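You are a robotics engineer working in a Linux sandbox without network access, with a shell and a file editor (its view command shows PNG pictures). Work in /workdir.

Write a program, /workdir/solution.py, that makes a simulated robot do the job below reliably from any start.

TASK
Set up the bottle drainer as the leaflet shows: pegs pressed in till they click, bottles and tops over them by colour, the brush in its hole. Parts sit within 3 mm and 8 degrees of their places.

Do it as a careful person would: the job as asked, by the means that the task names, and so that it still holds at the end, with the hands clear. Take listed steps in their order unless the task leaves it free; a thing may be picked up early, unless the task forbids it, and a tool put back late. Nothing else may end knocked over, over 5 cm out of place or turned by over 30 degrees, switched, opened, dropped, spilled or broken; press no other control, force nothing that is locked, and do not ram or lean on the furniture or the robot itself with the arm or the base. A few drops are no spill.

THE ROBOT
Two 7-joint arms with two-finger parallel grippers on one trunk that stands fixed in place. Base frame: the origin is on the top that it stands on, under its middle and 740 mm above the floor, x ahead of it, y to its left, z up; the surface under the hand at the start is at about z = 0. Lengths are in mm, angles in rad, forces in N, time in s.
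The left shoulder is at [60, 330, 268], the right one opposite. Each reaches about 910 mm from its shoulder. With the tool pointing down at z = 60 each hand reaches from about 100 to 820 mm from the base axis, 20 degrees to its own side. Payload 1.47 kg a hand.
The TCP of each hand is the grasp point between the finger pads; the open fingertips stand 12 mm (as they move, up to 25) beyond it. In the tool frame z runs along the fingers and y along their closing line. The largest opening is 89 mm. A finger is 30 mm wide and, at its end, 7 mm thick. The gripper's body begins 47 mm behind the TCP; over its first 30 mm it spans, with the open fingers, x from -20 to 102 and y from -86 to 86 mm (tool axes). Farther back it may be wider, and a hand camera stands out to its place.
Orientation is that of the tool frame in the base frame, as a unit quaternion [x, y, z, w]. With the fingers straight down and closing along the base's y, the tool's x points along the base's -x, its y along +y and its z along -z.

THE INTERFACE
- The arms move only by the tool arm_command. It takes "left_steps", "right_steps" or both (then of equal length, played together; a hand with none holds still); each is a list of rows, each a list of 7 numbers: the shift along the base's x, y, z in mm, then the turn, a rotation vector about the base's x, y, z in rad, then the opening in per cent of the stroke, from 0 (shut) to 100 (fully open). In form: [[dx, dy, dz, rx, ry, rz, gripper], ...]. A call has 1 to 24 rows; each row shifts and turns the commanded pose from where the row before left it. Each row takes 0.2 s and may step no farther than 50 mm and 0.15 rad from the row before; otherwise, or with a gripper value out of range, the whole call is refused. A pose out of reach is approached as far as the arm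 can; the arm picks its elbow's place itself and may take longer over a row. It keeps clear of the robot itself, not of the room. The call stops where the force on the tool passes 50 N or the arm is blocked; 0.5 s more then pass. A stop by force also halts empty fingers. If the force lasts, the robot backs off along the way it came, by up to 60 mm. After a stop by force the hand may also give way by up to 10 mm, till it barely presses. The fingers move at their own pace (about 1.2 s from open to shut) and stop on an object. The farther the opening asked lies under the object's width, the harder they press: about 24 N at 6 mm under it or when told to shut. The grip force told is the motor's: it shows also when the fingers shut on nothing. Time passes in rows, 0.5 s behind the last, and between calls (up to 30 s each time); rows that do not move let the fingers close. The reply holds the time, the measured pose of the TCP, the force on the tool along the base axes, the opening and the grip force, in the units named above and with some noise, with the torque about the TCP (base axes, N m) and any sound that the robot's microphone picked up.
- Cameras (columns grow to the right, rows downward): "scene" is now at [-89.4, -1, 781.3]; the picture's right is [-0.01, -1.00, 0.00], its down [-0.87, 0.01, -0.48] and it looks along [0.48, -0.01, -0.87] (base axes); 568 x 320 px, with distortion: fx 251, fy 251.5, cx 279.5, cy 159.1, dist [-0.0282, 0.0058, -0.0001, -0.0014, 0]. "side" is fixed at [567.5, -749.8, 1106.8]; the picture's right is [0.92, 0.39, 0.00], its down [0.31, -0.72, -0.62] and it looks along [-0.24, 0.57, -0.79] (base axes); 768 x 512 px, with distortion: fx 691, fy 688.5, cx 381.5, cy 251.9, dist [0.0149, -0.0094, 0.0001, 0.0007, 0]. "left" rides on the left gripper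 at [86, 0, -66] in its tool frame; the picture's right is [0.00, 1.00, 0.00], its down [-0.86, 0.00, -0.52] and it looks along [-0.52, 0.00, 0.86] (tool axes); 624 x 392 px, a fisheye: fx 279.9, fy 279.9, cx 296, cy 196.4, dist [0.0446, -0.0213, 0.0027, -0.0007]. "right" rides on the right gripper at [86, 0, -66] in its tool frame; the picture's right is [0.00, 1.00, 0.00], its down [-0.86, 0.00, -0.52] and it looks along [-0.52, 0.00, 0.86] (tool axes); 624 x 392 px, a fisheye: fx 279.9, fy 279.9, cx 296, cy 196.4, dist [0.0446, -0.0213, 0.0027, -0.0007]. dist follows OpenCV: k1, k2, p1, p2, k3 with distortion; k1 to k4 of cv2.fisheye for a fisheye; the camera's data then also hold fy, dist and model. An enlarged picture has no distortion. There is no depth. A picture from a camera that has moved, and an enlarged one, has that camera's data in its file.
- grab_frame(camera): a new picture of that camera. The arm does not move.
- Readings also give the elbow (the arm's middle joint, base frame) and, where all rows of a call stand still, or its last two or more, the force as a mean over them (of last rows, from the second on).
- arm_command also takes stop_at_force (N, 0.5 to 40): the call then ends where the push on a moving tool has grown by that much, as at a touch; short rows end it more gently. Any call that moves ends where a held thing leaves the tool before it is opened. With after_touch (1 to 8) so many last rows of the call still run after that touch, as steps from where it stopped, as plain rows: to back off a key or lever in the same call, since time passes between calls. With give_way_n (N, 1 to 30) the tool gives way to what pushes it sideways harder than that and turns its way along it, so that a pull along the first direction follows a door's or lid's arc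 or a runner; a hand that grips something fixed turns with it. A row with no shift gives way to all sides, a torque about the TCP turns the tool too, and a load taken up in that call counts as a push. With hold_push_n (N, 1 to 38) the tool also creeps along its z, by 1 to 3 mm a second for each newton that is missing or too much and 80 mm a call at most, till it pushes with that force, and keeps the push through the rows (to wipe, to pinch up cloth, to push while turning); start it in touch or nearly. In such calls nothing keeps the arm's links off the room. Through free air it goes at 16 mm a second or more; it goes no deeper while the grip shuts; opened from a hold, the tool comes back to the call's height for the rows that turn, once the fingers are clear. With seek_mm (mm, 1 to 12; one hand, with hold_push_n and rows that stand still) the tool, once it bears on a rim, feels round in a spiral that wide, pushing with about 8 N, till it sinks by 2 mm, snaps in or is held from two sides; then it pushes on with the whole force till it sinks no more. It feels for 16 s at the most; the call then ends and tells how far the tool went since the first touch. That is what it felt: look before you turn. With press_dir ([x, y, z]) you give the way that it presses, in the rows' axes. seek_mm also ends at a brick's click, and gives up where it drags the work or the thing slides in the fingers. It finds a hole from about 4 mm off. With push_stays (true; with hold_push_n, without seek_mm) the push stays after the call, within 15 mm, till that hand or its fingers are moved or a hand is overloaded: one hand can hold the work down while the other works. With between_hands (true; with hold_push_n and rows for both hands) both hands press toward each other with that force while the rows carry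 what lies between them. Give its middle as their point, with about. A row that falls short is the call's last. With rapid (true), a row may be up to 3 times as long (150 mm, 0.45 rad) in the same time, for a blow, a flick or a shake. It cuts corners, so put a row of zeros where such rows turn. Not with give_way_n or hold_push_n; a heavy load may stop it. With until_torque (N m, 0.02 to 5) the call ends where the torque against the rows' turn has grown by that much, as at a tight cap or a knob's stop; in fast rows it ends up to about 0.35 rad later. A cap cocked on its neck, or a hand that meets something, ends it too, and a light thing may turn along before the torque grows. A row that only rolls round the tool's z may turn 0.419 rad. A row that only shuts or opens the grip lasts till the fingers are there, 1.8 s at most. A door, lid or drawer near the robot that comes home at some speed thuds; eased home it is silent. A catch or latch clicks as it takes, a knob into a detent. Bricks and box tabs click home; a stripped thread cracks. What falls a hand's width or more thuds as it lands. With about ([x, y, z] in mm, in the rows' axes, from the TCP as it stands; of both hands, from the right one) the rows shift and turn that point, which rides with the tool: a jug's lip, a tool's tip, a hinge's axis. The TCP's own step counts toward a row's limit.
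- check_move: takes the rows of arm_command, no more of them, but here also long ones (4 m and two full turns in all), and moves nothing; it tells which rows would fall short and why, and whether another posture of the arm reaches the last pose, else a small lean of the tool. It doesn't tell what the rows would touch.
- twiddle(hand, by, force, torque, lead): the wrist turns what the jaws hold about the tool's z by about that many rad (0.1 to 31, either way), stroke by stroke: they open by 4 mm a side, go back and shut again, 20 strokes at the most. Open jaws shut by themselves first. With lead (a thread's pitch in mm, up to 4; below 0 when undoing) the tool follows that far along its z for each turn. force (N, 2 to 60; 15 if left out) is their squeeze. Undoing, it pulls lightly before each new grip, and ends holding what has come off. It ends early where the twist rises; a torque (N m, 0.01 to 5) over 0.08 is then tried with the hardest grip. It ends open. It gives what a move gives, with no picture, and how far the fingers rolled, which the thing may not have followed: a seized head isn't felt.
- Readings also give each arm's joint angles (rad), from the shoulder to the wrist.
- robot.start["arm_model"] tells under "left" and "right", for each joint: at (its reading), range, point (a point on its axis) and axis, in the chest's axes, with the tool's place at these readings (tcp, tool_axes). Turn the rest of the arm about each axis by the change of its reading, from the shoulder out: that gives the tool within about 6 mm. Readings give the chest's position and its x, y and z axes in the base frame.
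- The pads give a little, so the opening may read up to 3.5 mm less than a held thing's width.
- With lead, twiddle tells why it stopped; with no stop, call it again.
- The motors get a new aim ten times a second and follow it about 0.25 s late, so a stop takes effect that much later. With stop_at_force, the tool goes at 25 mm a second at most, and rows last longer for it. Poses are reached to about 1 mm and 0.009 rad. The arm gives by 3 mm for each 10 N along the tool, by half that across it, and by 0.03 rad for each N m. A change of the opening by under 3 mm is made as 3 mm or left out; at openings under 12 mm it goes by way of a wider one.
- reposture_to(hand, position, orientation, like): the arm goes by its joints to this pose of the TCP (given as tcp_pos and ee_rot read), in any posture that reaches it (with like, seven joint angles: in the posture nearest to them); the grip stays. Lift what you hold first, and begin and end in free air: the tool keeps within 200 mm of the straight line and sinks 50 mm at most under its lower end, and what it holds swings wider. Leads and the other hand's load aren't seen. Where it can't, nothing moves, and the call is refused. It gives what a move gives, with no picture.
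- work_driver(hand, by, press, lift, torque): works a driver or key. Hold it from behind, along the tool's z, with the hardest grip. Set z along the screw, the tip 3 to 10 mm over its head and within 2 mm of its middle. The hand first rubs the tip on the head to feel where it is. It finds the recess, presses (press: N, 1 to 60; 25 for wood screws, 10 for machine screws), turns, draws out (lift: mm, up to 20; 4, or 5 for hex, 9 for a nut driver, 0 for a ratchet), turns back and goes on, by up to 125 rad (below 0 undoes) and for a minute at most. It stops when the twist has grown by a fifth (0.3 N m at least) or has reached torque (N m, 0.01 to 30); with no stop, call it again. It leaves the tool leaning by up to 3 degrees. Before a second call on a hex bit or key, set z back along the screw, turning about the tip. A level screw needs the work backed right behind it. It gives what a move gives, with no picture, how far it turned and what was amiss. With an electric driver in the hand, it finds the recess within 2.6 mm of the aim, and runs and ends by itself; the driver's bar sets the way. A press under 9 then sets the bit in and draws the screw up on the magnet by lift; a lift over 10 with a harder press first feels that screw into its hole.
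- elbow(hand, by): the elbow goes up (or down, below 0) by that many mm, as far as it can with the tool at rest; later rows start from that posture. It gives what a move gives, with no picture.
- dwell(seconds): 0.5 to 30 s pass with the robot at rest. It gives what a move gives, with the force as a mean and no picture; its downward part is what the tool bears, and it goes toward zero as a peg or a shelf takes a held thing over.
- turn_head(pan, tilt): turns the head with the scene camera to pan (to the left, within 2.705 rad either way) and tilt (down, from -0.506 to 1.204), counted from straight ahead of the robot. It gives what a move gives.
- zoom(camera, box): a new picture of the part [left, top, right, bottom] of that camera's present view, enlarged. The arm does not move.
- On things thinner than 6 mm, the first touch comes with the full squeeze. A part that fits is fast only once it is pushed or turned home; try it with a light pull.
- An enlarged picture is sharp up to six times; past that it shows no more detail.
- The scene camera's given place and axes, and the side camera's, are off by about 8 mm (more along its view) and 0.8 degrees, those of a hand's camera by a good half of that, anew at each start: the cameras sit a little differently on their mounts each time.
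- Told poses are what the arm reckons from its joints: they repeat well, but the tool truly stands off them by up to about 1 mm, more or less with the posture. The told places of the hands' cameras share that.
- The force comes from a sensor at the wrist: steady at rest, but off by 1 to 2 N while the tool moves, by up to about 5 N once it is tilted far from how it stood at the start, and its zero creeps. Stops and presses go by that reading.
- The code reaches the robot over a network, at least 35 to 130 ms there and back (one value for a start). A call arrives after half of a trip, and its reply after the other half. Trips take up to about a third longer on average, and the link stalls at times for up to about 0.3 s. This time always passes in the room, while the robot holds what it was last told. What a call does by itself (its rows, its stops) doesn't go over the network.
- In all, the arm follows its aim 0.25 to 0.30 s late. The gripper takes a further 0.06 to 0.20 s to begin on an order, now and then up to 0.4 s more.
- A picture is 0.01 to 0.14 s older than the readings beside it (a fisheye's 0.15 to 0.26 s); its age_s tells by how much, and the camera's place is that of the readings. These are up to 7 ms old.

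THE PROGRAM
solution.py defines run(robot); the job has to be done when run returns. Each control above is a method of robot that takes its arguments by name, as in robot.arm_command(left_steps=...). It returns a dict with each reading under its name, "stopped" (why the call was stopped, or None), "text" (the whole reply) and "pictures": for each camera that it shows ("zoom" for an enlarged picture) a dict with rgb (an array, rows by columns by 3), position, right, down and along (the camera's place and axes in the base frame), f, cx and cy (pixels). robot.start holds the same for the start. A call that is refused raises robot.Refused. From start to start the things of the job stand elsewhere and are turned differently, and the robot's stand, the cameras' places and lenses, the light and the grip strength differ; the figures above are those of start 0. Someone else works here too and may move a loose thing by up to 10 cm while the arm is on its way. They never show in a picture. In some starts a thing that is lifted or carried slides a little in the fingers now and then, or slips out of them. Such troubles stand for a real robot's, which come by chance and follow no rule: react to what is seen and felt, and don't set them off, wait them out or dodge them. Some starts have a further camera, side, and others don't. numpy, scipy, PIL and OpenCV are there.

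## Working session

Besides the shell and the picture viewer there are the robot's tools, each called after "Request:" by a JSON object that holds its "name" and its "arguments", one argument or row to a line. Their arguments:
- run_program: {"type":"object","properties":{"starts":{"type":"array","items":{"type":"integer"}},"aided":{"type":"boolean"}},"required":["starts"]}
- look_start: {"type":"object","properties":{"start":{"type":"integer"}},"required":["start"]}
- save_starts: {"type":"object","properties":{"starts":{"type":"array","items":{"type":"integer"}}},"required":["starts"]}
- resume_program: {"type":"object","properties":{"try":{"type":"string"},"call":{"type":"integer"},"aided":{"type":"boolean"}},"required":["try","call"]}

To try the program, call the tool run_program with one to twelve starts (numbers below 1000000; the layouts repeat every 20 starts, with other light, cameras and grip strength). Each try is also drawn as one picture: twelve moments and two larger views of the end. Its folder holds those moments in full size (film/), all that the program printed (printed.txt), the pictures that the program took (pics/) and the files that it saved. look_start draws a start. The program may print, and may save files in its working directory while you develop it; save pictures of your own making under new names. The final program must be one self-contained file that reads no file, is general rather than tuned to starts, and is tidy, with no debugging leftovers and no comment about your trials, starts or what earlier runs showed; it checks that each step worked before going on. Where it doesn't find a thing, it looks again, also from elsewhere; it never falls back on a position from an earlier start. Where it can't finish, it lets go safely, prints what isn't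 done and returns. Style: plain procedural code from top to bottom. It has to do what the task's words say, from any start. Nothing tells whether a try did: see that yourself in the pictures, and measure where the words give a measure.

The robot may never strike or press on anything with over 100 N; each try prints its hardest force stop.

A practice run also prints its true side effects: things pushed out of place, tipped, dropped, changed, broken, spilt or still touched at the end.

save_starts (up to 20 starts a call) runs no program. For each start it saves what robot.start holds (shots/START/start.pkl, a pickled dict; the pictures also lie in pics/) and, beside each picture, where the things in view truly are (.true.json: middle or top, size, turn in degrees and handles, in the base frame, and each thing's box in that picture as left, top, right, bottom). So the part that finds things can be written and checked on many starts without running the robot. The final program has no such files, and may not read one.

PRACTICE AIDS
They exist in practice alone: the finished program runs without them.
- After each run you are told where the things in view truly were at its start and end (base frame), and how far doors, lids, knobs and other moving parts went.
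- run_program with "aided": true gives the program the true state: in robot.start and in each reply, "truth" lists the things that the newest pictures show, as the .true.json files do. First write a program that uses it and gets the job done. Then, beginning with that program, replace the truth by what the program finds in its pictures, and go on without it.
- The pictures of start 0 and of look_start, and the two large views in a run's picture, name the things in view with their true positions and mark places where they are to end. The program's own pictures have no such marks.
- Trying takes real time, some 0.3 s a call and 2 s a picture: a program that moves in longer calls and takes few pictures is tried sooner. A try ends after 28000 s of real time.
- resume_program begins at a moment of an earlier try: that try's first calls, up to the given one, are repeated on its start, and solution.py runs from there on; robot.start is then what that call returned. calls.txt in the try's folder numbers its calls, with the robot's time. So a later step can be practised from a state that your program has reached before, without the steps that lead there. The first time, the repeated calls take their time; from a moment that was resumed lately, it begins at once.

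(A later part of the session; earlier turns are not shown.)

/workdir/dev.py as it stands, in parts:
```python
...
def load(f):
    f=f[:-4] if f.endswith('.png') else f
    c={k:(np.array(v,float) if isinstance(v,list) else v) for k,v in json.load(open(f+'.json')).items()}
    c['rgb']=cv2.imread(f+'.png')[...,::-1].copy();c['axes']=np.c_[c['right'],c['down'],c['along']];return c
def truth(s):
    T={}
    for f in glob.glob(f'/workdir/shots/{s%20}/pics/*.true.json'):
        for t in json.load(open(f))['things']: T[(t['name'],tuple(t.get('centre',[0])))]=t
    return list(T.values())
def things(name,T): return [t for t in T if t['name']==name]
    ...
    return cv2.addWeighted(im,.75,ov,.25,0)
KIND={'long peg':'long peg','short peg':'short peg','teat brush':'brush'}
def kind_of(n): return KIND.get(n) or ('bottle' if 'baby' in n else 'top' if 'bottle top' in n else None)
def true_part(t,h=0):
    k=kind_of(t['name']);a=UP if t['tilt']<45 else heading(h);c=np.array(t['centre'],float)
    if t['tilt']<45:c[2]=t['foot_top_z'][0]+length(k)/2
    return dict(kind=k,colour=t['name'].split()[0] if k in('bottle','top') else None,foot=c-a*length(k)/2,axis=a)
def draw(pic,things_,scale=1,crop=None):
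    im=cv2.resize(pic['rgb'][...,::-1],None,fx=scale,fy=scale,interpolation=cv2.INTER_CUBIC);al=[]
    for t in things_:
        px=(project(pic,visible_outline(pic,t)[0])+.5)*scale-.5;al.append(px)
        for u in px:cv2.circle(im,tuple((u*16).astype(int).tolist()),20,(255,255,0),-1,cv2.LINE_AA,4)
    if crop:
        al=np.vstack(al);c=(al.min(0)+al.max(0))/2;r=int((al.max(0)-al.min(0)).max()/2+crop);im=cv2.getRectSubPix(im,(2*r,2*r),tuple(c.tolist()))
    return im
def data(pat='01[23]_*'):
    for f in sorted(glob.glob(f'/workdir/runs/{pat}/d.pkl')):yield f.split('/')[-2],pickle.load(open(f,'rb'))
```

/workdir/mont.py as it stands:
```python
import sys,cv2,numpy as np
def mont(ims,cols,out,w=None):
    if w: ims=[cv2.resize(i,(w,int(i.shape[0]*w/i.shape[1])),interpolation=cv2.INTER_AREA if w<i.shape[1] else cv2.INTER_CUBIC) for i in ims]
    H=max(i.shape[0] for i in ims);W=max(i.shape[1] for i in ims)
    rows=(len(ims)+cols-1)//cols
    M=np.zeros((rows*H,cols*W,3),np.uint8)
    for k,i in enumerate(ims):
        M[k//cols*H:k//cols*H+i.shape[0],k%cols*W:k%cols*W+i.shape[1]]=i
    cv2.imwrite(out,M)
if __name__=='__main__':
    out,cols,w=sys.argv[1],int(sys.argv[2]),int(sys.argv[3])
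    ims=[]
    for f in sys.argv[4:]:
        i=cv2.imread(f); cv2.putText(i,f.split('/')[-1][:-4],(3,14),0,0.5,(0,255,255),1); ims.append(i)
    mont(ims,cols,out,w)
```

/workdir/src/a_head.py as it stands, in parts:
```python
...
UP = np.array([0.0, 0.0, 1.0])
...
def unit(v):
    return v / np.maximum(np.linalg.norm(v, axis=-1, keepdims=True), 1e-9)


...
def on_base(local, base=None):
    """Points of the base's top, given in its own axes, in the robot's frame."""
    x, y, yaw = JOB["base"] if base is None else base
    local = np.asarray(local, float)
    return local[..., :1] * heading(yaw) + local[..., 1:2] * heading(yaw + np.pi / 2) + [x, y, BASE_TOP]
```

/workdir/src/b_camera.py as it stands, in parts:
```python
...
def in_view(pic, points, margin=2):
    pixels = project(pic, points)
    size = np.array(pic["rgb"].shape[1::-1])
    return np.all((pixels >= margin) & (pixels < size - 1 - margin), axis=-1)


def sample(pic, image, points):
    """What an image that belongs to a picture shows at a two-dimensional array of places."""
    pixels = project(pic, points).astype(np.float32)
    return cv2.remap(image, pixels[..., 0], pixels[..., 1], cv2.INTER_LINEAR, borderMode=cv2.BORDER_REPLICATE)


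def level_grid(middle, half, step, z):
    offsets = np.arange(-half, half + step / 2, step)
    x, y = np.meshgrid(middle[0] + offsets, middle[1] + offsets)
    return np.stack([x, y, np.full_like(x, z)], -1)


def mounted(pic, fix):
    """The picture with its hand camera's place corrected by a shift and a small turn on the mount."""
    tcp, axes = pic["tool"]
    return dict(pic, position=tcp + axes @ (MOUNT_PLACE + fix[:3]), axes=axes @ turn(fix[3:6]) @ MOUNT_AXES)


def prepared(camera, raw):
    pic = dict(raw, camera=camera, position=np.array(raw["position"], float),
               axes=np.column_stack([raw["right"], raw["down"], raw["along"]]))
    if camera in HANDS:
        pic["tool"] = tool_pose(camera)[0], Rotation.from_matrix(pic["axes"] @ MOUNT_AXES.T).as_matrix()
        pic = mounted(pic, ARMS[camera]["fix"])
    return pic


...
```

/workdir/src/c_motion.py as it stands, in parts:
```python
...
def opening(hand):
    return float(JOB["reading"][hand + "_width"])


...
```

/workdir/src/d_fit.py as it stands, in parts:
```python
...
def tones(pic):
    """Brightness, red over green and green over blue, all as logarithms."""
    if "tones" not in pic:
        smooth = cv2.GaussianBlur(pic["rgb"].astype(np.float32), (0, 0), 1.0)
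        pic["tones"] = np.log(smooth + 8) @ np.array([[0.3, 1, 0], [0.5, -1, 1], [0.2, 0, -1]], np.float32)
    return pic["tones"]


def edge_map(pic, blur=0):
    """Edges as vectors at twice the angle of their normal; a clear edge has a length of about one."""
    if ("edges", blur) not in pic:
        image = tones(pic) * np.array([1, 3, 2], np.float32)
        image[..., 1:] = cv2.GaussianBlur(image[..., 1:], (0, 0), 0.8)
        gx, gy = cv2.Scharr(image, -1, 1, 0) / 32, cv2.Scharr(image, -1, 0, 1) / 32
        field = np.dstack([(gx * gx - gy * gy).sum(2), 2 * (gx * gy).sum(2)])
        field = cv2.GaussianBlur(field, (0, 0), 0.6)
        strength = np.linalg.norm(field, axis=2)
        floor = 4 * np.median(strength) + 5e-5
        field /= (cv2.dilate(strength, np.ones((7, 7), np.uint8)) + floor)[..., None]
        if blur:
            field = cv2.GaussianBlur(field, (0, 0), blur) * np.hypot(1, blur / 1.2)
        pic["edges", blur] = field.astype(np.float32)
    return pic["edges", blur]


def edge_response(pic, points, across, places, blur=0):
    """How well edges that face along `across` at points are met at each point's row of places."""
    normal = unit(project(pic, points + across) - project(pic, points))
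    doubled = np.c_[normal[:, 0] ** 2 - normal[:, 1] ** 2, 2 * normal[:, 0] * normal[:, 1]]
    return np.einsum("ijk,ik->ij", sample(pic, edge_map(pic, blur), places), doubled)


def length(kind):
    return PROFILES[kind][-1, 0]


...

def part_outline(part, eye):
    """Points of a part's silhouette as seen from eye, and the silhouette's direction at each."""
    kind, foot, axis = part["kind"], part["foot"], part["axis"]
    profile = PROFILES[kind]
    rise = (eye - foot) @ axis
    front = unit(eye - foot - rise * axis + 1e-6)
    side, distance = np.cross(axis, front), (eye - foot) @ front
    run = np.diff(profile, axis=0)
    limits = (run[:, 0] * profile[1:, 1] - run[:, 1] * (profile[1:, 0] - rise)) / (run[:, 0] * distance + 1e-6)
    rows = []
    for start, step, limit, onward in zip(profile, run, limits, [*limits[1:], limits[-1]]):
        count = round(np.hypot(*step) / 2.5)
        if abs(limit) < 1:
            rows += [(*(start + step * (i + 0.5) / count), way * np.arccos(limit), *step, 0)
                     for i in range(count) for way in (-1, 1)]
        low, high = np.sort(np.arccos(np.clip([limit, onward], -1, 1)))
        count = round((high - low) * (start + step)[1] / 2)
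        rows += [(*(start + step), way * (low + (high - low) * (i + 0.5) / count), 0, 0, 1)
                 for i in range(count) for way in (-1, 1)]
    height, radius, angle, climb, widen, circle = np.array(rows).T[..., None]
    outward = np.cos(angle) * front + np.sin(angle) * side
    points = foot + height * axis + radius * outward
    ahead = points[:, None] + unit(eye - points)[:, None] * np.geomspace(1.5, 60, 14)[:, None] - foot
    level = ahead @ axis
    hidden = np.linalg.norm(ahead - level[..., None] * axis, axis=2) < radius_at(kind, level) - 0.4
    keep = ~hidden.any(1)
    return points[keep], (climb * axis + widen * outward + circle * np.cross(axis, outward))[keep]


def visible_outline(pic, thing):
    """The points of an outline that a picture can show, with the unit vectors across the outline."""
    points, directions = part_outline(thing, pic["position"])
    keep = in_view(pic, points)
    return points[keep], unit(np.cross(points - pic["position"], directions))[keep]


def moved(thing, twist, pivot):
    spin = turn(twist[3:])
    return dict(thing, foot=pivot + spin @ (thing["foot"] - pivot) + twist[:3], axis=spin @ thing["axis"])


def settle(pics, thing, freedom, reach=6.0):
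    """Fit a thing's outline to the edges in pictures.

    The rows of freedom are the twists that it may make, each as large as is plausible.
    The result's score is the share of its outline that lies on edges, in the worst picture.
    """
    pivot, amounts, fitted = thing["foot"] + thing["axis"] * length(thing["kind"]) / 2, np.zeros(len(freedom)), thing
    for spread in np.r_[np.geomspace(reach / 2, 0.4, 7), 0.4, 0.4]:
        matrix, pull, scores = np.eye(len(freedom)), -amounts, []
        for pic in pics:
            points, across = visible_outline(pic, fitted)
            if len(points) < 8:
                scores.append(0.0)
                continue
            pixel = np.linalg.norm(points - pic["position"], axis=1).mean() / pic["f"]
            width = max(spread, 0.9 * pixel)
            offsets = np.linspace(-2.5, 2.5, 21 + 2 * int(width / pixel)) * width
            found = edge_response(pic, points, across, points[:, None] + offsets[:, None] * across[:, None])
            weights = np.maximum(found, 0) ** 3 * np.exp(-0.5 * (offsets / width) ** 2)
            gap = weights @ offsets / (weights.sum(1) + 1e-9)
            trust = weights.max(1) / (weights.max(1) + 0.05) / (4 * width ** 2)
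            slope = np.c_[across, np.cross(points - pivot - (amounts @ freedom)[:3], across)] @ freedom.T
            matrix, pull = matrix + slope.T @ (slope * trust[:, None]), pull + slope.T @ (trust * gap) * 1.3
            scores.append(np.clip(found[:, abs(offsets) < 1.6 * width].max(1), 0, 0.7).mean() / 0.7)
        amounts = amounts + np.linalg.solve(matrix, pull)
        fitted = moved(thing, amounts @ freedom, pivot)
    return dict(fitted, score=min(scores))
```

View /workdir/tmp/m.png

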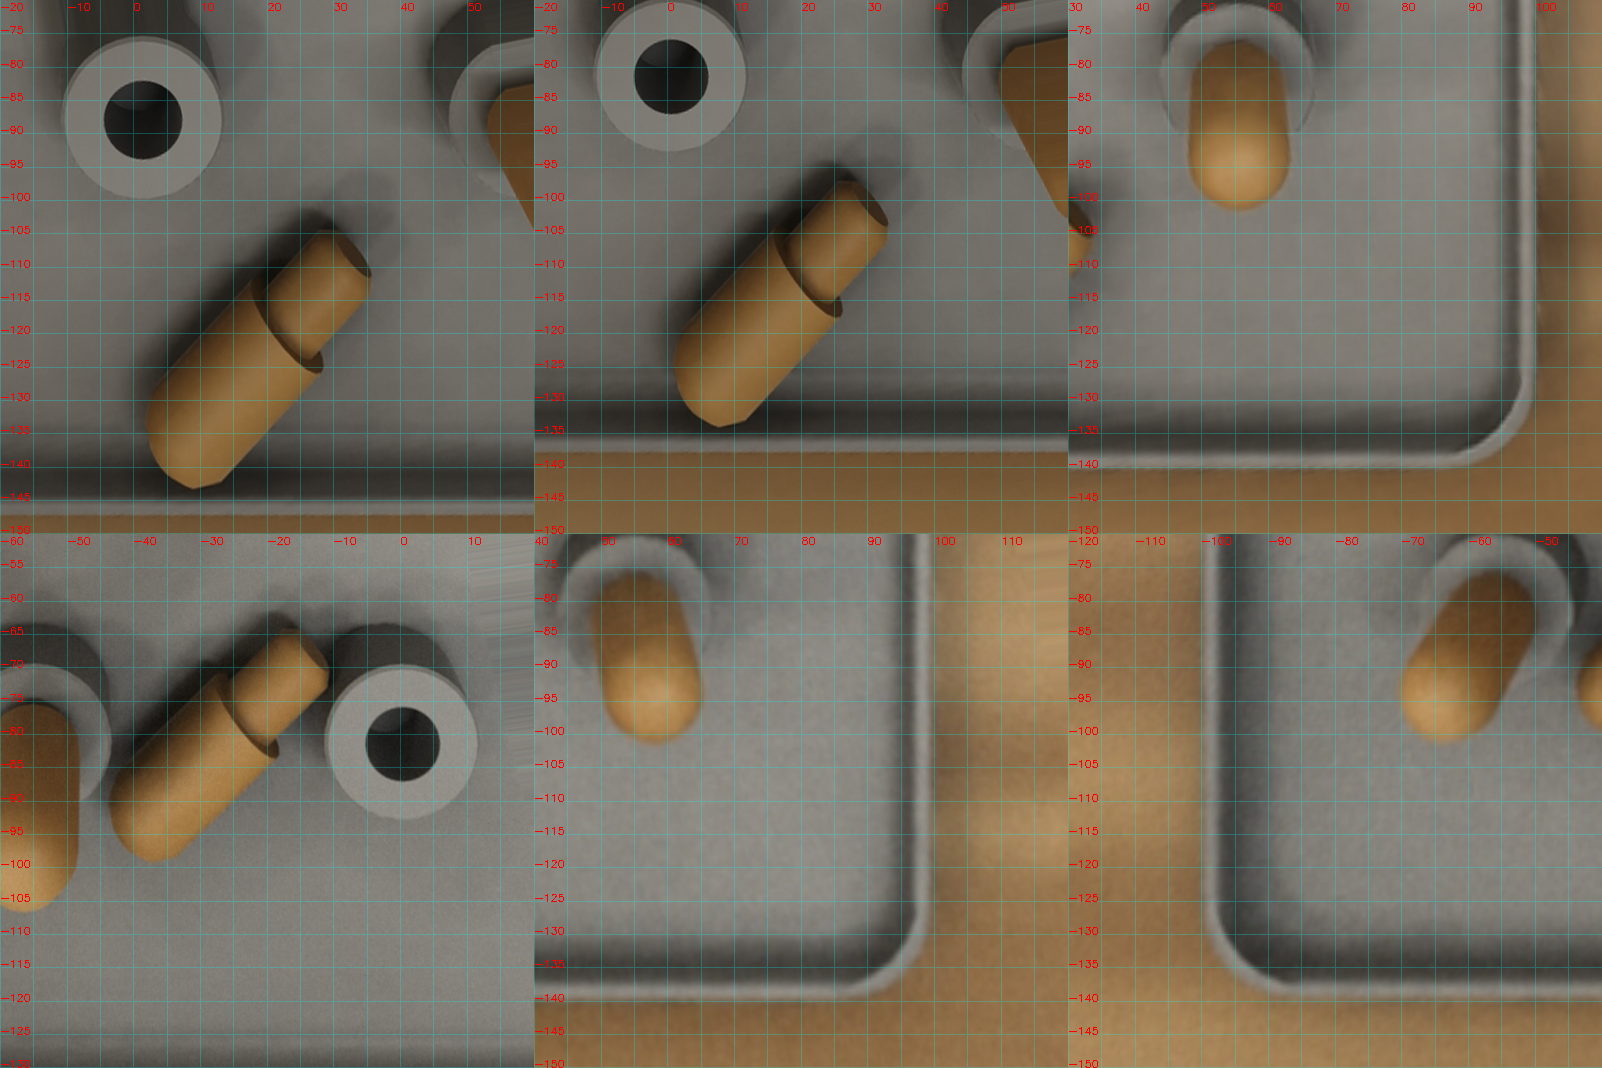

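```bash
cd /workdir && cat > t4.py <<'EOF'
from dev import *
import matplotlib;matplotlib.use('Agg');import matplotlib.pyplot as plt
fig,ax=plt.subplots(1,2,figsize=(16,8));E=[]
for name,D in data():
    zs=sorted(glob.glob(f'runs/{name}/pics/*zoom.png'));ref={}
    G=np.stack(np.meshgrid(np.arange(-130,130,4.),np.arange(-55,55,4.)),-1)
    ref['scene']=np.median(sample(D['tile',1],tones(D['tile',1]),on_base(G,D['base','left'])),(0,1))
    nl=sum(1 for k in D if k[0] in('over','far','near') and k[1]=='left')
    for h,i in(('left',3),('right',7+nl)):
        c=load(zs[i]);ref[h]=np.median(sample(c,tones(c),on_base(G,D['base',h])),(0,1))
    D['ref']=ref;pickle.dump(ref,open(f'runs/{name}/ref.pkl','wb'));print(name,ref['scene'],ref['left'],ref['right'])
    for k,pic in D.items():
        if k[0] not in('tile','over','far'):continue
        a=ax[int(k[0]=='tile')];r=ref[pic['camera']]
        if k[0]=='over':
            px=tones(pic).reshape(-1,3)[::3001]-r;a.plot(px[:,1],px[:,2],'.',color='gray',ms=2)
            b=D['base',k[1]]
            for o,d,n in(((150,0),(0,60),(1,0)),((-150,0),(0,60),(-1,0)),((0,75),(130,0),(0,1)),((0,-75),(130,0),(0,-1))):
                pts=on_base(np.array(o)+np.linspace(-1,1,60)[:,None]*d,b);nn=on_base(n,b)-on_base([0,0],b);m=in_view(pic,pts)
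                if m.sum()>25:
                    off=np.arange(-5,5,.1);pts=pts[m];f=edge_response(pic,pts,np.tile(nn,(len(pts),1)),pts[:,None]+off[:,None]*nn).mean(0);E.append((o,off[f.argmax()].round(1),f.max().round(2),int((pic['position']-pts[0])@nn>0)))
        for t in D['T']:
            if not kind_of(t['name']):continue
            p=true_part(t);kd=p['kind']
            for hh,rr,col in {'bottle':[(70,25,p['colour'])],'top':[(17,19,p['colour']),(30,11,'orange')],'brush':[(45,7,'yellow'),(130,8,'cyan')],'long peg':[(55,7,'brown')],'short peg':[(25,7,'brown')]}[kd]:
                c=p['foot']+UP*hh if t['tilt']<45 else np.array(t['centre']);e=pic['position']-c;e[2]=0;q=c+unit(e)*rr*(t['tilt']<45)
                if k[0]=='tile':
                    if k[1]!=1 or kd not in('bottle','top'):continue
                if in_view(pic,q):
                    v=sample(pic,tones(pic),q[None,None])[0,0]-r;a.plot(v[1],v[2],'o' if kd!='top' else 'x',color={'pink':'magenta'}.get(col,col),ms=4)
for a in ax:a.grid();a.set_xlim(-1,.7);a.set_ylim(-1.1,1.2)
plt.tight_layout();plt.savefig('tmp/m.png',dpi=90)
for e in sorted(E):print(e[0],*e[1:],end=' | ')
EOF
python3 t4.py 2>&1 | tail -30
```

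```text
Traceback (most recent call last):
  File "/workdir/t4.py", line 2, in <module>
    import matplotlib;matplotlib.use('Agg');import matplotlib.pyplot as plt
    ^^^^^^^^^^^^^^^^^
ModuleNotFoundError: No module named 'matplotlib'
```

View /workdir/tmp/m.png

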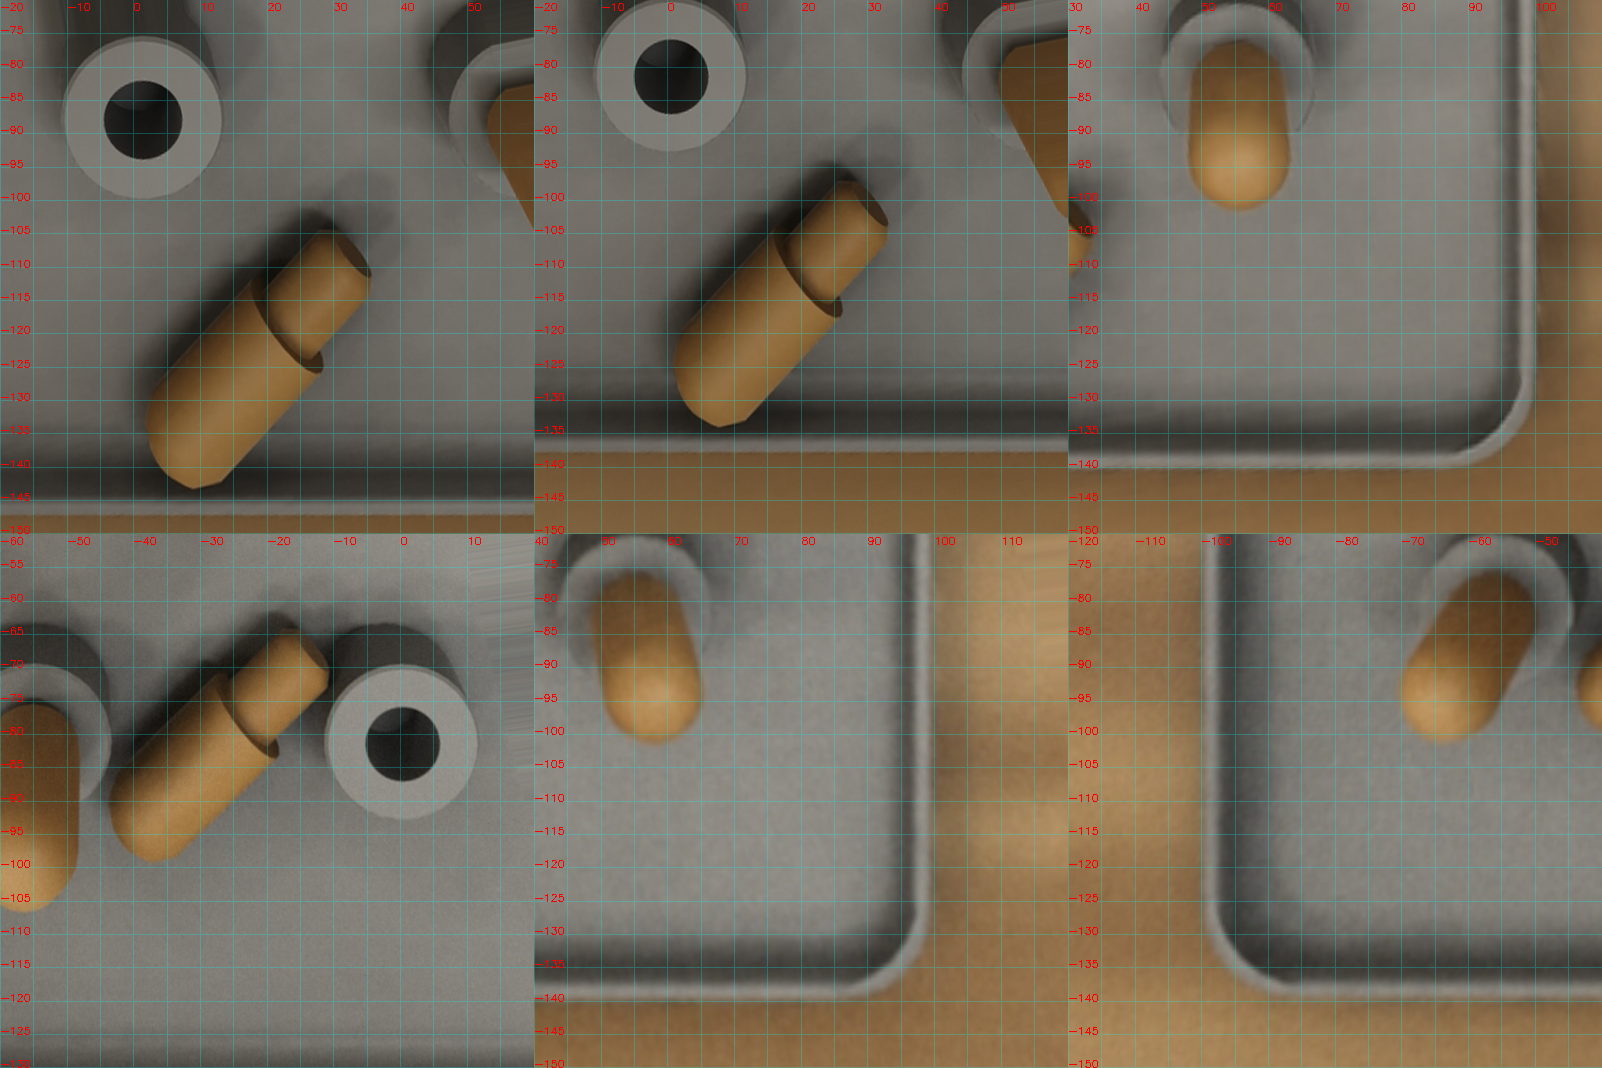

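```bash
cd /workdir && python3 - <<'EOF'
s=open('t4.py').read()
s=s.replace("import matplotlib;matplotlib.use('Agg');import matplotlib.pyplot as plt\nfig,ax=plt.subplots(1,2,figsize=(16,8));E=[]",'''E=[];COL=dict(gray=(150,150,150),magenta=(255,0,255),green=(0,160,0),blue=(255,0,0),orange=(0,160,255),yellow=(0,220,220),cyan=(255,220,0),brown=(20,40,120))
class Ax:
    def __init__(s):
        s.im=np.full((700,600,3),255,np.uint8)
        for v in np.arange(-1.2,1.3,.2):
            x,y=s.p(v,v);cv2.line(s.im,(x,0),(x,700),(220,)*3);cv2.line(s.im,(0,y),(600,y),(220,)*3);cv2.putText(s.im,'%.1f'%v,(x,695),0,.4,0);cv2.putText(s.im,'%.1f'%v,(0,y),0,.4,0)
    def p(s,x,y):return int(370+x*350),int(380-y*300)
    def plot(s,x,y,m,color,ms):
        for a,b in zip(np.atleast_1d(x),np.atleast_1d(y)):cv2.circle(s.im,s.p(a,b),ms-1,COL[color],1 if m=='x' else -1)
ax=[Ax(),Ax()]''')
s=s.replace("for a in ax:a.grid();a.set_xlim(-1,.7);a.set_ylim(-1.1,1.2)\nplt.tight_layout();plt.savefig('tmp/m.png',dpi=90)","mont([a.im for a in ax],2,'tmp/m.png')")
open('t4.py','w').write(s)
EOF
python3 t4.py 2>&1 | tail -30
```

```text
012_start1001 [4.87 0.24 0.42] [4.87 0.24 0.43] [4.94 0.24 0.4 ]
012_start1002 [5.15 0.21 0.42] [4.84 0.31 0.49] [4.76 0.24 0.44]
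013_start1003 [5.04 0.18 0.36] [4.83 0.24 0.42] [4.91 0.26 0.45]
013_start1005 [5.02 0.24 0.42] [5.01 0.3  0.46] [5.01 0.29 0.46]
013_start1009 [4.94 0.25 0.38] [4.81 0.26 0.36] [4.73 0.27 0.39]
013_start1013 [5.09 0.26 0.43] [4.95 0.26 0.39] [5.04 0.23 0.38]
013_start1015 [4.83 0.25 0.39] [4.94 0.09 0.31] [4.82 0.31 0.42]
013_start1019 [5.09 0.17 0.4 ] [4.9  0.2  0.41] [4.83 0.27 0.45]
(-150, 0) -0.7 0.62 0 | (-150, 0) -0.4 0.55 0 | (-150, 0) -0.2 0.54 0 | (-150, 0) -0.2 0.74 0 | (-150, 0) -0.2 0.84 1 | (-150, 0) -0.1 0.63 0 | (-150, 0) -0.0 0.34 0 | (-150, 0) -0.0 0.81 1 | (-150, 0) 0.1 0.81 1 | (-150, 0) 0.8 0.16 0 | (0, -75) -3.7 0.52 0 | (0, -75) -2.3 0.74 1 | (0, -75) -2.0 0.53 0 | (0, -75) -2.0 0.65 0 | (0, -75) -1.6 0.86 1 | (0, -75) -1.1 0.79 1 | (0, -75) -1.0 0.81 1 | (0, 75) 1.5 0.88 1 | (0, 75) 1.7 0.82 1 | (0, 75) 2.1 0.32 0 | (0, 75) 2.2 0.82 1 | (0, 75) 2.3 0.73 1 | (0, 75) 2.8 0.67 1 | (0, 75) 3.2 0.86 1 | (150, 0) 0.1 0.79 1 | (150, 0) 0.2 0.84 1 | (150, 0) 0.3 0.67 1 | (150, 0) 0.4 0.8 1 | (150, 0) 0.9 0.69 1 | 
```

View /workdir/tmp/m.png

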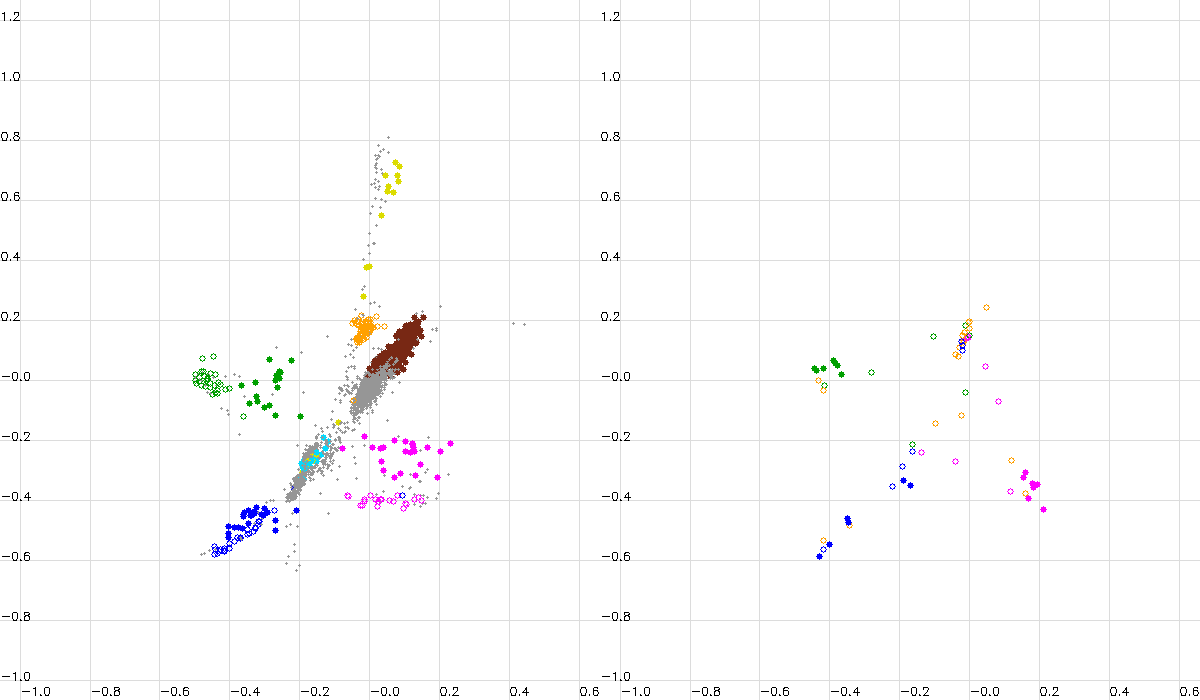

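```bash
cd /workdir && cat > src/a_head.py <<'EOF'
"""Set up the bottle drainer: long pegs, short pegs, bottles, tops and the brush, in that order.

Lengths are in mm, angles in rad, forces in N.  Every thing is a dict with its kind, foot and axis.
A part is a solid of revolution: its foot is the middle of the end that belongs downward and its axis
runs from there to the other end.  A plate (base, tray, leaflet) has a level axis, its own x.
"""
import itertools

import cv2
import numpy as np
from scipy.optimize import least_squares
from scipy.spatial.transform import Rotation

UP = np.array([0.0, 0.0, 1.0])
HANDS = ("left", "right")
SIDE = {"left": 1, "right": -1}
STROKE = 89.0

# Plates in their own axes: the corners of the upper face, and holes as (x, y, z, radius).
# The base's x runs to the brush's end and its y from the FRONT row to the back row.
BASE_TOP, TRAY_FLOOR = 27.0, 4.0
CORNERS = {"base": [(-150, -75, 27), (150, -75, 27), (150, 75, 27), (-150, 75, 27)],
           "tray": [(-100, -140, 12), (100, -140, 12), (100, 140, 12), (-100, 140, 12)],
           "leaflet": [(-210, 0, 0), (210, 0, 0), (210, 134, 265), (-210, 134, 265)]}
HOLES = {"base": [(x, y, 27, 5.2) for y in (36, -40) for x in (-110, -30, 50)] + [(120, 0, 27, 7.4)],
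         "tray": [(x, y, 17, 5.5) for y in (10, -80) for x in (-55, 0, 55)] + [(0, 95, 26, 7.4)],
         "leaflet": []}
CORNERS = {kind: np.array(corners, float) for kind, corners in CORNERS.items()}
HOLES = {kind: np.array(holes, float).reshape(-1, 4) for kind, holes in HOLES.items()}

# The parts' profiles as (height over the foot, radius).
TENON = [(0, 0), (0, 3.8), (1.3, 5), (13.7, 5), (13.7, 6.9)]
PROFILES = {
    "long peg": TENON + [(92, 6.9), (94.7, 6.6), (97, 5), (98.5, 2.7), (99, 0)],
    "short peg": TENON + [(33, 6.9), (35.7, 6.6), (38, 5), (39.5, 2.7), (40, 0)],
    "bottle": [(0, 0), (0, 17.7), (13.6, 17.5), (26.4, 25.4), (100.7, 25.2), (104.4, 24), (106, 20.7), (106, 0)],
    "top": [(0, 0), (0, 21.7), (17, 21.9), (17, 15.5), (21, 15.8), (25, 15), (30.4, 12.5), (34.2, 8.1), (38, 5.7),
            (42, 5.2), (46.3, 5.7), (50, 4.2), (51.2, 0)],
    "brush": [(0, 0), (0, 6.8), (83, 6.8), (96, 4), (97, 15), (150, 15), (150, 0)]}
PROFILES = {kind: np.array(profile, float) for kind, profile in PROFILES.items()}
RING, BRISTLES = 17.5, 95.0                                 # where a top's ring ends and the brush's head begins
SUNK = {"long peg": 14, "short peg": 14, "brush": 23}       # how much of a standing part its hole hides

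# Colours as the logarithms of red over green and green over blue, counted from those of the base's wood.
HUES = [("green", -0.42, 0.0), ("green", -0.26, -0.03), ("pink", 0.12, -0.3), ("pink", 0.0, -0.36),
        ("pink", 0.05, -0.22), ("blue", -0.3, -0.46), ("blue", -0.45, -0.6), ("yellow", 0.05, 0.58),
        ("peg", 0.06, 0.08), ("peg", 0.12, 0.18), ("teat", -0.02, 0.18), ("", -0.21, -0.38), ("", -0.14, -0.24),
        ("", -0.07, -0.13), ("", 0.0, -0.02), ("", -0.85, -0.35), ("", 0.42, 0.2)]

# The leaflet's steps as (kind, colour, hole of the base, height of the part's foot over the table).
ROW_COLOURS = ("pink", "green", "blue")
SLOTS = ([("long peg", "peg", hole, 13.0) for hole in range(3)]
         + [("short peg", "peg", hole, 13.0) for hole in range(3, 6)]
         + [("bottle", colour, hole, BASE_TOP) for hole, colour in enumerate(ROW_COLOURS)]
         + [("top", colour, hole, BASE_TOP) for hole, colour in enumerate(ROW_COLOURS, 3)]
         + [("brush", "yellow", 6, 5.0)])

# A hand camera's place and its right, down and along axes (columns), in the tool's frame.
MOUNT_PLACE = np.array([86.4, 0.0, -66.2])
MOUNT_AXES = np.array([[0, -0.856, -0.517], [1, 0, 0], [0, -0.517, 0.856]])

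JOB = {}    # the robot, its newest readings and what has been found out about the scene
ARMS = {hand: {} for hand in HANDS}


class Trouble(Exception):
    """A step did not go as planned."""


# ---------------------------------------------------------------- geometry

def norm(v):
    return np.linalg.norm(v, axis=-1)


def unit(v):
    return v / np.maximum(norm(v), 1e-9)[..., None]


def turn(vector):
    return cv2.Rodrigues(np.asarray(vector, float))[0]


def turn_between(start, end):
    return Rotation.from_matrix(end @ start.T).as_rotvec()


def turn_onto(start, end):
    """The smallest turn that brings one unit vector onto another."""
    normal = np.cross(start, end)
    return turn(unit(normal) * np.arctan2(norm(normal), start @ end))


def heading(angle):
    return np.array([np.cos(angle), np.sin(angle), 0.0])


def tool_axes(yaw, tilt=0.0):
    """The tool pointing down with its camera on the side away from yaw, the fingers tipped that way by -tilt."""
    return turn([0, 0, yaw]) @ turn([0, -tilt, 0]) @ np.diag([-1.0, 1.0, -1.0])


def box_corners(middle, half):
    return np.asarray(middle, float) + np.array(list(itertools.product((-1, 1), repeat=3))) * half


def level_grid(middle, half, step, z):
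    offsets = np.arange(-half, half + step / 2, step)
    x, y = np.meshgrid(middle[0] + offsets, middle[1] + offsets)
    return np.stack([x, y, np.full_like(x, z)], -1)


# ---------------------------------------------------------------- shapes

def plate_axes(plate):
    return np.column_stack([plate["axis"], np.cross(UP, plate["axis"]), UP])


def on_plate(plate, local):
    return plate["foot"] + np.asarray(local, float)[..., :3] @ plate_axes(plate).T


def over_plate(plate, points):
    local = (points - plate["foot"]) @ plate_axes(plate)
    return np.all(abs(local[..., :2]) < CORNERS[plate["kind"]][2, :2], axis=-1)


def floor_height(points):
    """The height of what a thing at these places rests on."""
    height = np.zeros(np.shape(points)[:-1])
    for kind, level in (("tray", TRAY_FLOOR), ("base", BASE_TOP)):
        if kind in JOB:
            height = np.where(over_plate(JOB[kind], points), level, height)
    return height


def length(kind):
    return PROFILES[kind][-1, 0] if kind in PROFILES else 0.0


def radius_at(kind, height):
    return np.interp(height, *PROFILES[kind].T, left=-1, right=-1)


def middle_of(thing):
    return thing["foot"] + thing["axis"] * length(thing["kind"]) / 2


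def stands(part):
    return part["axis"][2] > 0.8


def beads(part, step=6.0):
    """Points along a part's axis, and its radius at each."""
    heights = np.linspace(1.5, length(part["kind"]) - 1.5, int(length(part["kind"]) / step) + 2)
    return part["foot"] + heights[:, None] * part["axis"], radius_at(part["kind"], heights)


def bounds(part, margin):
    """Corners of boxes that hold a part."""
    centres, radii = beads(part, 30)
    return np.vstack([box_corners(centre, radius + margin) for centre, radius in zip(centres, radii)])


def carried(thing, shift, axes):
    """A thing that is given in a frame, told in the axes in which that frame is given."""
    return dict(thing, foot=shift + axes @ thing["foot"], axis=axes @ thing["axis"])


def seen_from(thing, shift, axes):
    return carried(thing, -axes.T @ shift, axes.T)


def seated(slot):
    """The part of a slot as it is to sit on the base."""
    kind, colour, hole, level = SLOTS[slot]
    return dict(kind=kind, colour=colour, foot=on_plate(JOB["base"], [*HOLES["base"][hole, :2], level]), axis=UP)


def parts_about():
    """All parts that are known to be on the table, a tray or the base."""
    return JOB["loose"] + [seated(slot) for slot in JOB["filled"]]


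def fingertip(width):
    """How far the fingertips stand beyond the TCP."""
    return 25.2 - 13 * ((width - 18) / 71) ** 2


def gripper_boxes(width):
    """Boxes (low and high corner, in the tool's frame): four for the fingers, then the rest of the hand."""
    tip, inner = fingertip(width), width / 2
    half = np.array([[(-15, inner, tip - 8), (15, inner + 7, tip)],
                     [(-15, inner, tip - 40), (15, inner + 13, tip - 8)],
                     [(-12, inner, -47), (12, inner + 30, tip - 36)],
                     [(-12, inner, -85), (12, 56 + 0.38 * width, tip - 55)]])
    body = [[(-24, -52, -80), (24, 52, -47)], [(-39, -52, -160), (39, 52, -80)], [(-59, -17, -125), (-33, 17, -78)],
            [(73, -17, -102), (112, 17, -61)], [(37, -17, -132), (92, 17, -85)], [(-44, -44, -330), (44, 44, -160)]]
    return np.concatenate([np.sort(np.stack([half, half * [1, -1, 1]], 1).reshape(-1, 2, 3), axis=1), body])


def gripper_gap(points, width):
    """How far points, given in the tool's frame, lie from the gripper."""
    low, high = gripper_boxes(width).transpose(1, 0, 2)
    return norm(np.maximum(np.maximum(low - points[..., None, :], points[..., None, :] - high), 0)).min(-1)


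EOF
python3 - <<'EOF'
s=open('/workdir/src/b_camera.py').read()
a=s.index('def level_grid');b=s.index('def mounted')
s=s[:a]+s[b:]
s=s.replace('''        pic = mounted(pic, ARMS[camera]["fix"])
''','''        pic = mounted(dict(pic, width=opening(camera), held=ARMS[camera]["held"]), ARMS[camera]["fix"])
''')
open('/workdir/src/b_camera.py','w').write(s)
s=open('/workdir/src/d_fit.py').read()
a=s.index('def length(');b=s.index('def part_outline')
s=s[:a]+s[b:]
s=s.replace('''    hidden = np.linalg.norm(ahead - level[..., None] * axis, axis=2) < radius_at(kind, level) - 0.4
    keep = ~hidden.any(1)
''','''    keep = np.all(norm(ahead - level[..., None] * axis) > radius_at(kind, level) - 0.4, axis=1)
    if stands(part) and not part.get("lifted"):
        keep &= height[:, 0] > SUNK.get(kind, -1)
    if kind == "brush":
        keep &= height[:, 0] < BRISTLES
''')
s=s.replace("strength = np.linalg.norm(field, axis=2)","strength = norm(field)").replace('np.linalg.norm(points - pic["position"], axis=1)','norm(points - pic["position"])')
a=s.index('def visible_outline');b=s.index('def moved')
s=s[:a]+'''def plate_outline(plate):
    """Points of a plate's edges and holes, and the outline's direction at each."""
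    corners, points, directions = CORNERS[plate["kind"]], [], []
    for start, end in zip(corners, np.roll(corners, -1, 0)):
        shares = np.linspace(0.08, 0.92, int(norm(end - start) / 8))
        points += [start + share * (end - start) for share in shares]
        directions += [unit(end - start)] * len(shares)
    for hole, angle in itertools.product(HOLES[plate["kind"]], np.arange(16) * np.pi / 8):
        points.append(hole[:3] + hole[3] * heading(angle))
        directions.append(heading(angle + np.pi / 2))
    return on_plate(plate, points), np.array(directions) @ plate_axes(plate).T


def unhidden(pic, points, thing):
    """Which points of a thing a picture shows past the fingers and the other parts."""
    keep, sight = in_view(pic, points), unit(pic["position"] - points)
    others = parts_about()
    if "tool" in pic:
        tcp, axes = pic["tool"]
        local, back = (points - tcp) @ axes, sight @ axes
        travel = np.maximum((np.array([-13, 0, 13]) - local[:, :1]) / np.maximum(back[:, :1], 0.01), 0)
        keep &= gripper_gap(local[:, None] + travel[..., None] * back[:, None], pic["width"]).min(1) > 1
        if pic["held"] and not thing.get("lifted"):
            others = others + [carried(pic["held"], tcp, axes)]
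    for part in others:
        if part["kind"] == thing["kind"] and norm(middle_of(part) - middle_of(thing)) < 12:
            continue
        centres, radii = beads(part)
        offsets = centres - points[:, None]
        along = np.einsum("ijk,ik->ij", offsets, sight)
        keep &= np.all((along < 0) | (norm(offsets) ** 2 - along ** 2 > (radii + 1) ** 2), axis=1)
    return keep


def visible_outline(pic, thing):
    """The points of an outline that a picture shows, with the unit vectors across the outline."""
    points, directions = part_outline(thing, pic["position"]) if thing["kind"] in PROFILES else plate_outline(thing)
    keep = unhidden(pic, points, thing)
    return points[keep], unit(np.cross(points - pic["position"], directions))[keep]


'''+s[b:]
s=s.replace('thing["foot"] + thing["axis"] * length(thing["kind"]) / 2, np.zeros','middle_of(thing), np.zeros')
open('/workdir/src/d_fit.py','w').write(s)
EOF
cat > src/e_find.py <<'EOF'
# ---------------------------------------------------------------- finding things in pictures

PLATE_FREEDOM = np.diag([8, 8, 0, 0, 0, 0.05])


def note_wood(pic, base):
    """Take the base's colour in a picture as that camera's reference."""
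    local = level_grid([0, 0], 55, 5, BASE_TOP) * [2.4, 1, 1]
    shown = in_view(pic, on_plate(base, local))
    JOB["wood"][pic["camera"]] = np.median(sample(pic, tones(pic), on_plate(base, local))[shown], axis=0)[1:]


def hue_mask(pic, *names):
    if "hues" not in pic:
        chroma = cv2.GaussianBlur(tones(pic)[..., 1:], (0, 0), 1.0) - JOB["wood"][pic["camera"]]
        pic["hues"] = np.argmin([cv2.magnitude(chroma[..., 0] - a, chroma[..., 1] - b) for _, a, b in HUES], axis=0)
    return np.array([hue[0] in names for hue in HUES], np.float32)[pic["hues"]]


def colour_share(pic, part):
    """How much of the inside of a part's outline has the part's colours."""
    points, across = visible_outline(pic, part)
    if len(points) < 8:
        return 0.0
    heights = (points - part["foot"]) @ part["axis"]
    core = part["foot"] + np.clip(heights, 3, length(part["kind"]) - 3)[:, None] * part["axis"]
    inside = (points + 3 * across * np.sign(((core - points) * across).sum(1, keepdims=True)))[None]
    names = ("peg", "teat") if part["colour"] == "peg" else (part["colour"],)
    share = sample(pic, hue_mask(pic, *names), inside)[0]
    if part["kind"] != "top":
        return share.mean()
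    teat = sample(pic, hue_mask(pic, "teat", "peg"), core[None])[0]
    return min(share[heights < RING].sum() / max((heights < RING).sum(), 1),
               teat[heights > RING].mean() if np.any(heights > RING) else 1.0)


def freedom_of(part):
    """The ways in which a part that is at rest may be off."""
    if stands(part):
        return np.diag([6, 6, 3, 0.01, 0.01, 0])
    pitch = 0.15 if part["kind"] in ("top", "brush") else 0.03
    return np.vstack([np.diag([6, 6, 3, 0, 0, 0.3]), np.r_[0, 0, 0, pitch * np.cross(UP, part["axis"])]])


def fit_part(pics, part, reach=6.0):
    """A part's pose refined in pictures; its score is zero where the colours do not match."""
    part = settle(pics, part, freedom_of(part), reach)
    rests = abs(min(beads(part)[0][:, 2] - beads(part)[1] * norm(part["axis"][:2]))
                - floor_height(middle_of(part)) - 3) < 9
    matches = rests and np.mean([colour_share(pic, part) for pic in pics]) > 0.4
    return dict(part, score=part["score"] * matches)


def scan(pic, thing, shifts, blur):
    """How well a thing's outline lies on edges when it is shifted by each of the shifts."""
    points, directions = part_outline(thing, pic["position"]) if thing["kind"] in PROFILES else plate_outline(thing)
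    if len(points) < 8:
        return np.zeros(len(shifts))
    some = np.linspace(0, len(points) - 1, min(len(points), 48)).astype(int)
    points, across = points[some], unit(np.cross(points - pic["position"], directions))[some]
    return edge_response(pic, points, across, points[:, None] + shifts, blur).mean(0)


def resting_poses(kind, lying):
    """How a part may rest: its axis, the height of its coloured spot over the floor and over its foot."""
    spot = {"top": 12, "brush": 45}.get(kind, 0.6 * length(kind))
    if not lying:
        return [(UP, spot, spot)]
    pitch, level = {"top": (-0.15, 21), "brush": (0.085, 10.6)}.get(kind, (0, PROFILES[kind][:, 1].max()))
    angles = np.linspace(0, 2 * np.pi, int(0.6 * length(kind)), endpoint=False)
    return [(unit(heading(angle) + pitch * UP), level, spot) for angle in angles]


def guesses(pic, kind, colour, middle, half, lying):
    """The likeliest poses of a part around a place."""
    poses, step, tile = resting_poses(kind, lying), 3 if kind in ("bottle", "top") else 2, 100 if lying else 36
    grid = level_grid(middle, half, step, poses[0][1] + 2)
    grid[..., 2] += floor_height(grid)
    mask = sample(pic, hue_mask(pic, colour), grid) * in_view(pic, grid)
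    size, least = {"bottle": (11, 0.55), "top": (15, 0.25)}.get(kind, (4, 0.5))
    places = grid[cv2.blur(mask, (size, size)) > least]
    blur = round(0.6 * step * pic["f"] / norm(pic["position"] - middle), 1)
    tiles, found = np.unique(places[:, :2] // tile, axis=0, return_inverse=True)[1].ravel(), []
    for index in np.unique(tiles):
        group = places[tiles == index]
        for axis, _, spot in poses:
            part = dict(kind=kind, colour=colour, foot=group.mean(0) - spot * axis, axis=axis)
            scores = scan(pic, part, group - group.mean(0), blur)
            found += [(scores[i], dict(part, foot=group[i] - spot * axis)) for i in np.argsort(-scores)[:12]]
    best = []
    for score, part in sorted(found, key=lambda pair: -pair[0])[:400]:
        if score > 0.2 and len(best) < 8 and all(
                norm(part["foot"] - seen["foot"]) + norm(middle_of(part) - middle_of(seen)) > 20 for seen in best):
            best.append(part)
    return best


def overlap(part, other):
    (centres, radii), (other_centres, other_radii) = beads(part), beads(other)
    return np.any(norm(centres[:, None] - other_centres) < 0.6 * (radii[:, None] + other_radii))


def find_parts(pics, sorts, middle, half):
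    """The parts of the given (kind, colour) sorts that two pictures agree on, apart from the known ones."""
    found = [fit_part(pics, guess) for (kind, colour), lying in itertools.product(sorts, (False, True))
             for guess in guesses(pics[0], kind, colour, middle, half, lying)]
    parts = []
    for part in sorted(found, key=lambda part: -part["score"]):
        if part["score"] > 0.6 and not any(overlap(part, known) for known in parts + parts_about()):
            parts.append(part)
    return parts


def find_plate(pic, kind, middle, half):
    """The best match for the base or the peg tray around a place, by its edges and its open holes."""
    step, holes = 2.0, HOLES[kind]
    grid = level_grid(middle, half + 180, step, holes[0, 2])
    shown = cv2.erode(in_view(pic, grid).astype(np.float32), np.ones((9, 9), np.uint8))
    flat = {"rgb": cv2.resize(sample(pic, pic["rgb"], level_grid(middle, half + 180, step / 2, holes[0, 2])),
                              grid.shape[:2], interpolation=cv2.INTER_AREA)}
    dark = np.clip(4 * (cv2.GaussianBlur(tones(flat)[..., 0], (0, 0), 3) - tones(flat)[..., 0]), -1, 1)
    field = np.dstack([edge_map(flat, 0.8), dark]) * shown[..., None]
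    found = []
    for yaw in np.radians(np.arange(0, 360, 2)):
        plate = dict(kind=kind, foot=np.zeros(3), axis=heading(yaw))
        points, directions = (values[:-16 * len(holes)] for values in plate_outline(plate))
        pattern = np.zeros((181, 181, 3), np.float32)
        x, y = np.round(points[:, :2].T / step + 90).astype(int)
        pattern[y, x, :2] = -np.c_[directions[:, 0] ** 2 - directions[:, 1] ** 2, 2 * directions[:, :2].prod(1)]
        x, y = np.round(on_plate(plate, holes)[:, :2].T / step + 90).astype(int)
        pattern[y, x, 2] = 14
        _, score, _, (x, y) = cv2.minMaxLoc(cv2.matchTemplate(field, pattern, cv2.TM_CCORR))
        found.append((score, dict(plate, foot=grid[y + 90, x + 90] * [1, 1, 0])))
    best = [plate for _, plate in sorted(found, key=lambda pair: -pair[0])[:6]]
    return max((settle([pic], plate, PLATE_FREEDOM) for plate in best), key=lambda plate: plate["score"])


def find_leaflet(pic):
    """The leaflet, which stands ahead of the robot and faces it."""
    shifts = level_grid([0, 0], 420, 4, 0)[:, 55:-55].reshape(-1, 3)
    found = []
    for yaw in np.radians(np.arange(-105, -74, 3)):
        leaflet = dict(kind="leaflet", foot=np.array([520.0, 0, 0]), axis=heading(yaw))
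        scores = scan(pic, leaflet, shifts, 1.0)
        found.append(settle([pic], dict(leaflet, foot=leaflet["foot"] + shifts[scores.argmax()]), PLATE_FREEDOM, 10))
    return max(found, key=lambda leaflet: leaflet["score"])


EOF
cat >> dev.py <<'EOF'
def fresh(name=None,D=None):
    JOB.clear();JOB.update(loose=[],filled=[],wood={})
    if name:
        JOB['wood']={k:v[1:] for k,v in pickle.load(open(f'/workdir/runs/{name}/ref.pkl','rb')).items()}
        for v in D.values():
            if isinstance(v,dict) and 'tool' in v:v.update(width=89,held=None)
def true_plate(t,kind): return dict(kind=kind,foot=np.array([*t['centre'][:2],0.]),axis=heading(np.radians(t['yaw'])))
def yaw_of(p): return np.degrees(np.arctan2(p['axis'][1],p['axis'][0]))
EOF
cat > t5.py <<'EOF'
from dev import *
import time
ims=[]
for name,D in data():
    fresh(name,D);T=D['T']+truth(int(name[-2:]));t0=time.time()
    b=find_plate(D['tile',1],'base',np.array([300,0,0]),300);B=true_plate(things('drainer base',T)[0],'base');t1=time.time()
    l=find_leaflet(D['scene']);L=things('drainer leaflet',T)[0];t2=time.time()
    tr=find_plate(D['over','left'],'tray',D['over','left']['tool'][0],150);TT=things('grey tray',T)
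    print(name[-2:],'base %.2f'%b['score'],(b['foot']-B['foot'])[:2],'%.1f'%(yaw_of(b)-yaw_of(B)),'leaf %.2f'%l['score'],(l['foot']-L['centre'])[:2],'%.1f'%(yaw_of(l)-L['yaw']),'tray %.2f'%tr['score'],(tr['foot']-TT[0]['centre'])[:2] if TT else '','%.1f'%yaw_of(tr),'t %.1f %.1f %.1f'%(t1-t0,t2-t1,time.time()-t2))
    if len(ims)<4:ims.append(draw(D['scene'],[l,b],3)[:500,450:1250])
mont(ims,2,'tmp/m.png')
EOF
python3 t5.py 2>&1 | tail
```

```text
01 base 0.96 [-2.8   0.28] 0.0 leaf 0.95 [-92.07   0.05] -0.8 tray 0.84 [-0.05  0.03] -90.1 t 2.7 0.7 1.8
02 base 0.94 [ 5.52 -6.38] 0.5 leaf 0.83 [-83.69  -7.85] 1.7 tray 0.82 [-0.44 -0.02] -90.1 t 2.6 0.6 1.7
03 base 0.92 [ 13.93 -10.47] -1.3 leaf 0.86 [-71.5 -16.5] 1.2 tray 0.85 [-0.5  -0.17] -90.0 t 2.6 0.6 1.6
05 base 0.87 [-2.34 -3.6 ] -0.0 leaf 0.98 [-96.24  -2.09] -1.3 tray 0.84 [0.46 0.48] -86.9 t 2.6 0.7 1.8
09 base 0.88 [-5.05  3.3 ] -0.9 leaf 0.98 [-99.38   3.03] -0.2 tray 0.82  -82.3 t 2.8 0.6 1.6
13 base 0.86 [-0.02  0.87] -0.8 leaf 0.98 [-92.94  -2.09] -0.8 tray 0.86  -90.0 t 2.4 0.6 1.6
15 base 0.94 [-11.94  11.27] -0.3 leaf 0.92 [-103.41   12.32] -0.5 tray 0.85  -84.8 t 2.5 0.6 1.5
19 base 0.92 [-9.92 -1.59] -0.4 leaf 0.95 [-102.53    0.27] -1.2 tray 0.83 [-0.11 -0.31] -92.4 t 2.5 0.6 1.6
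```

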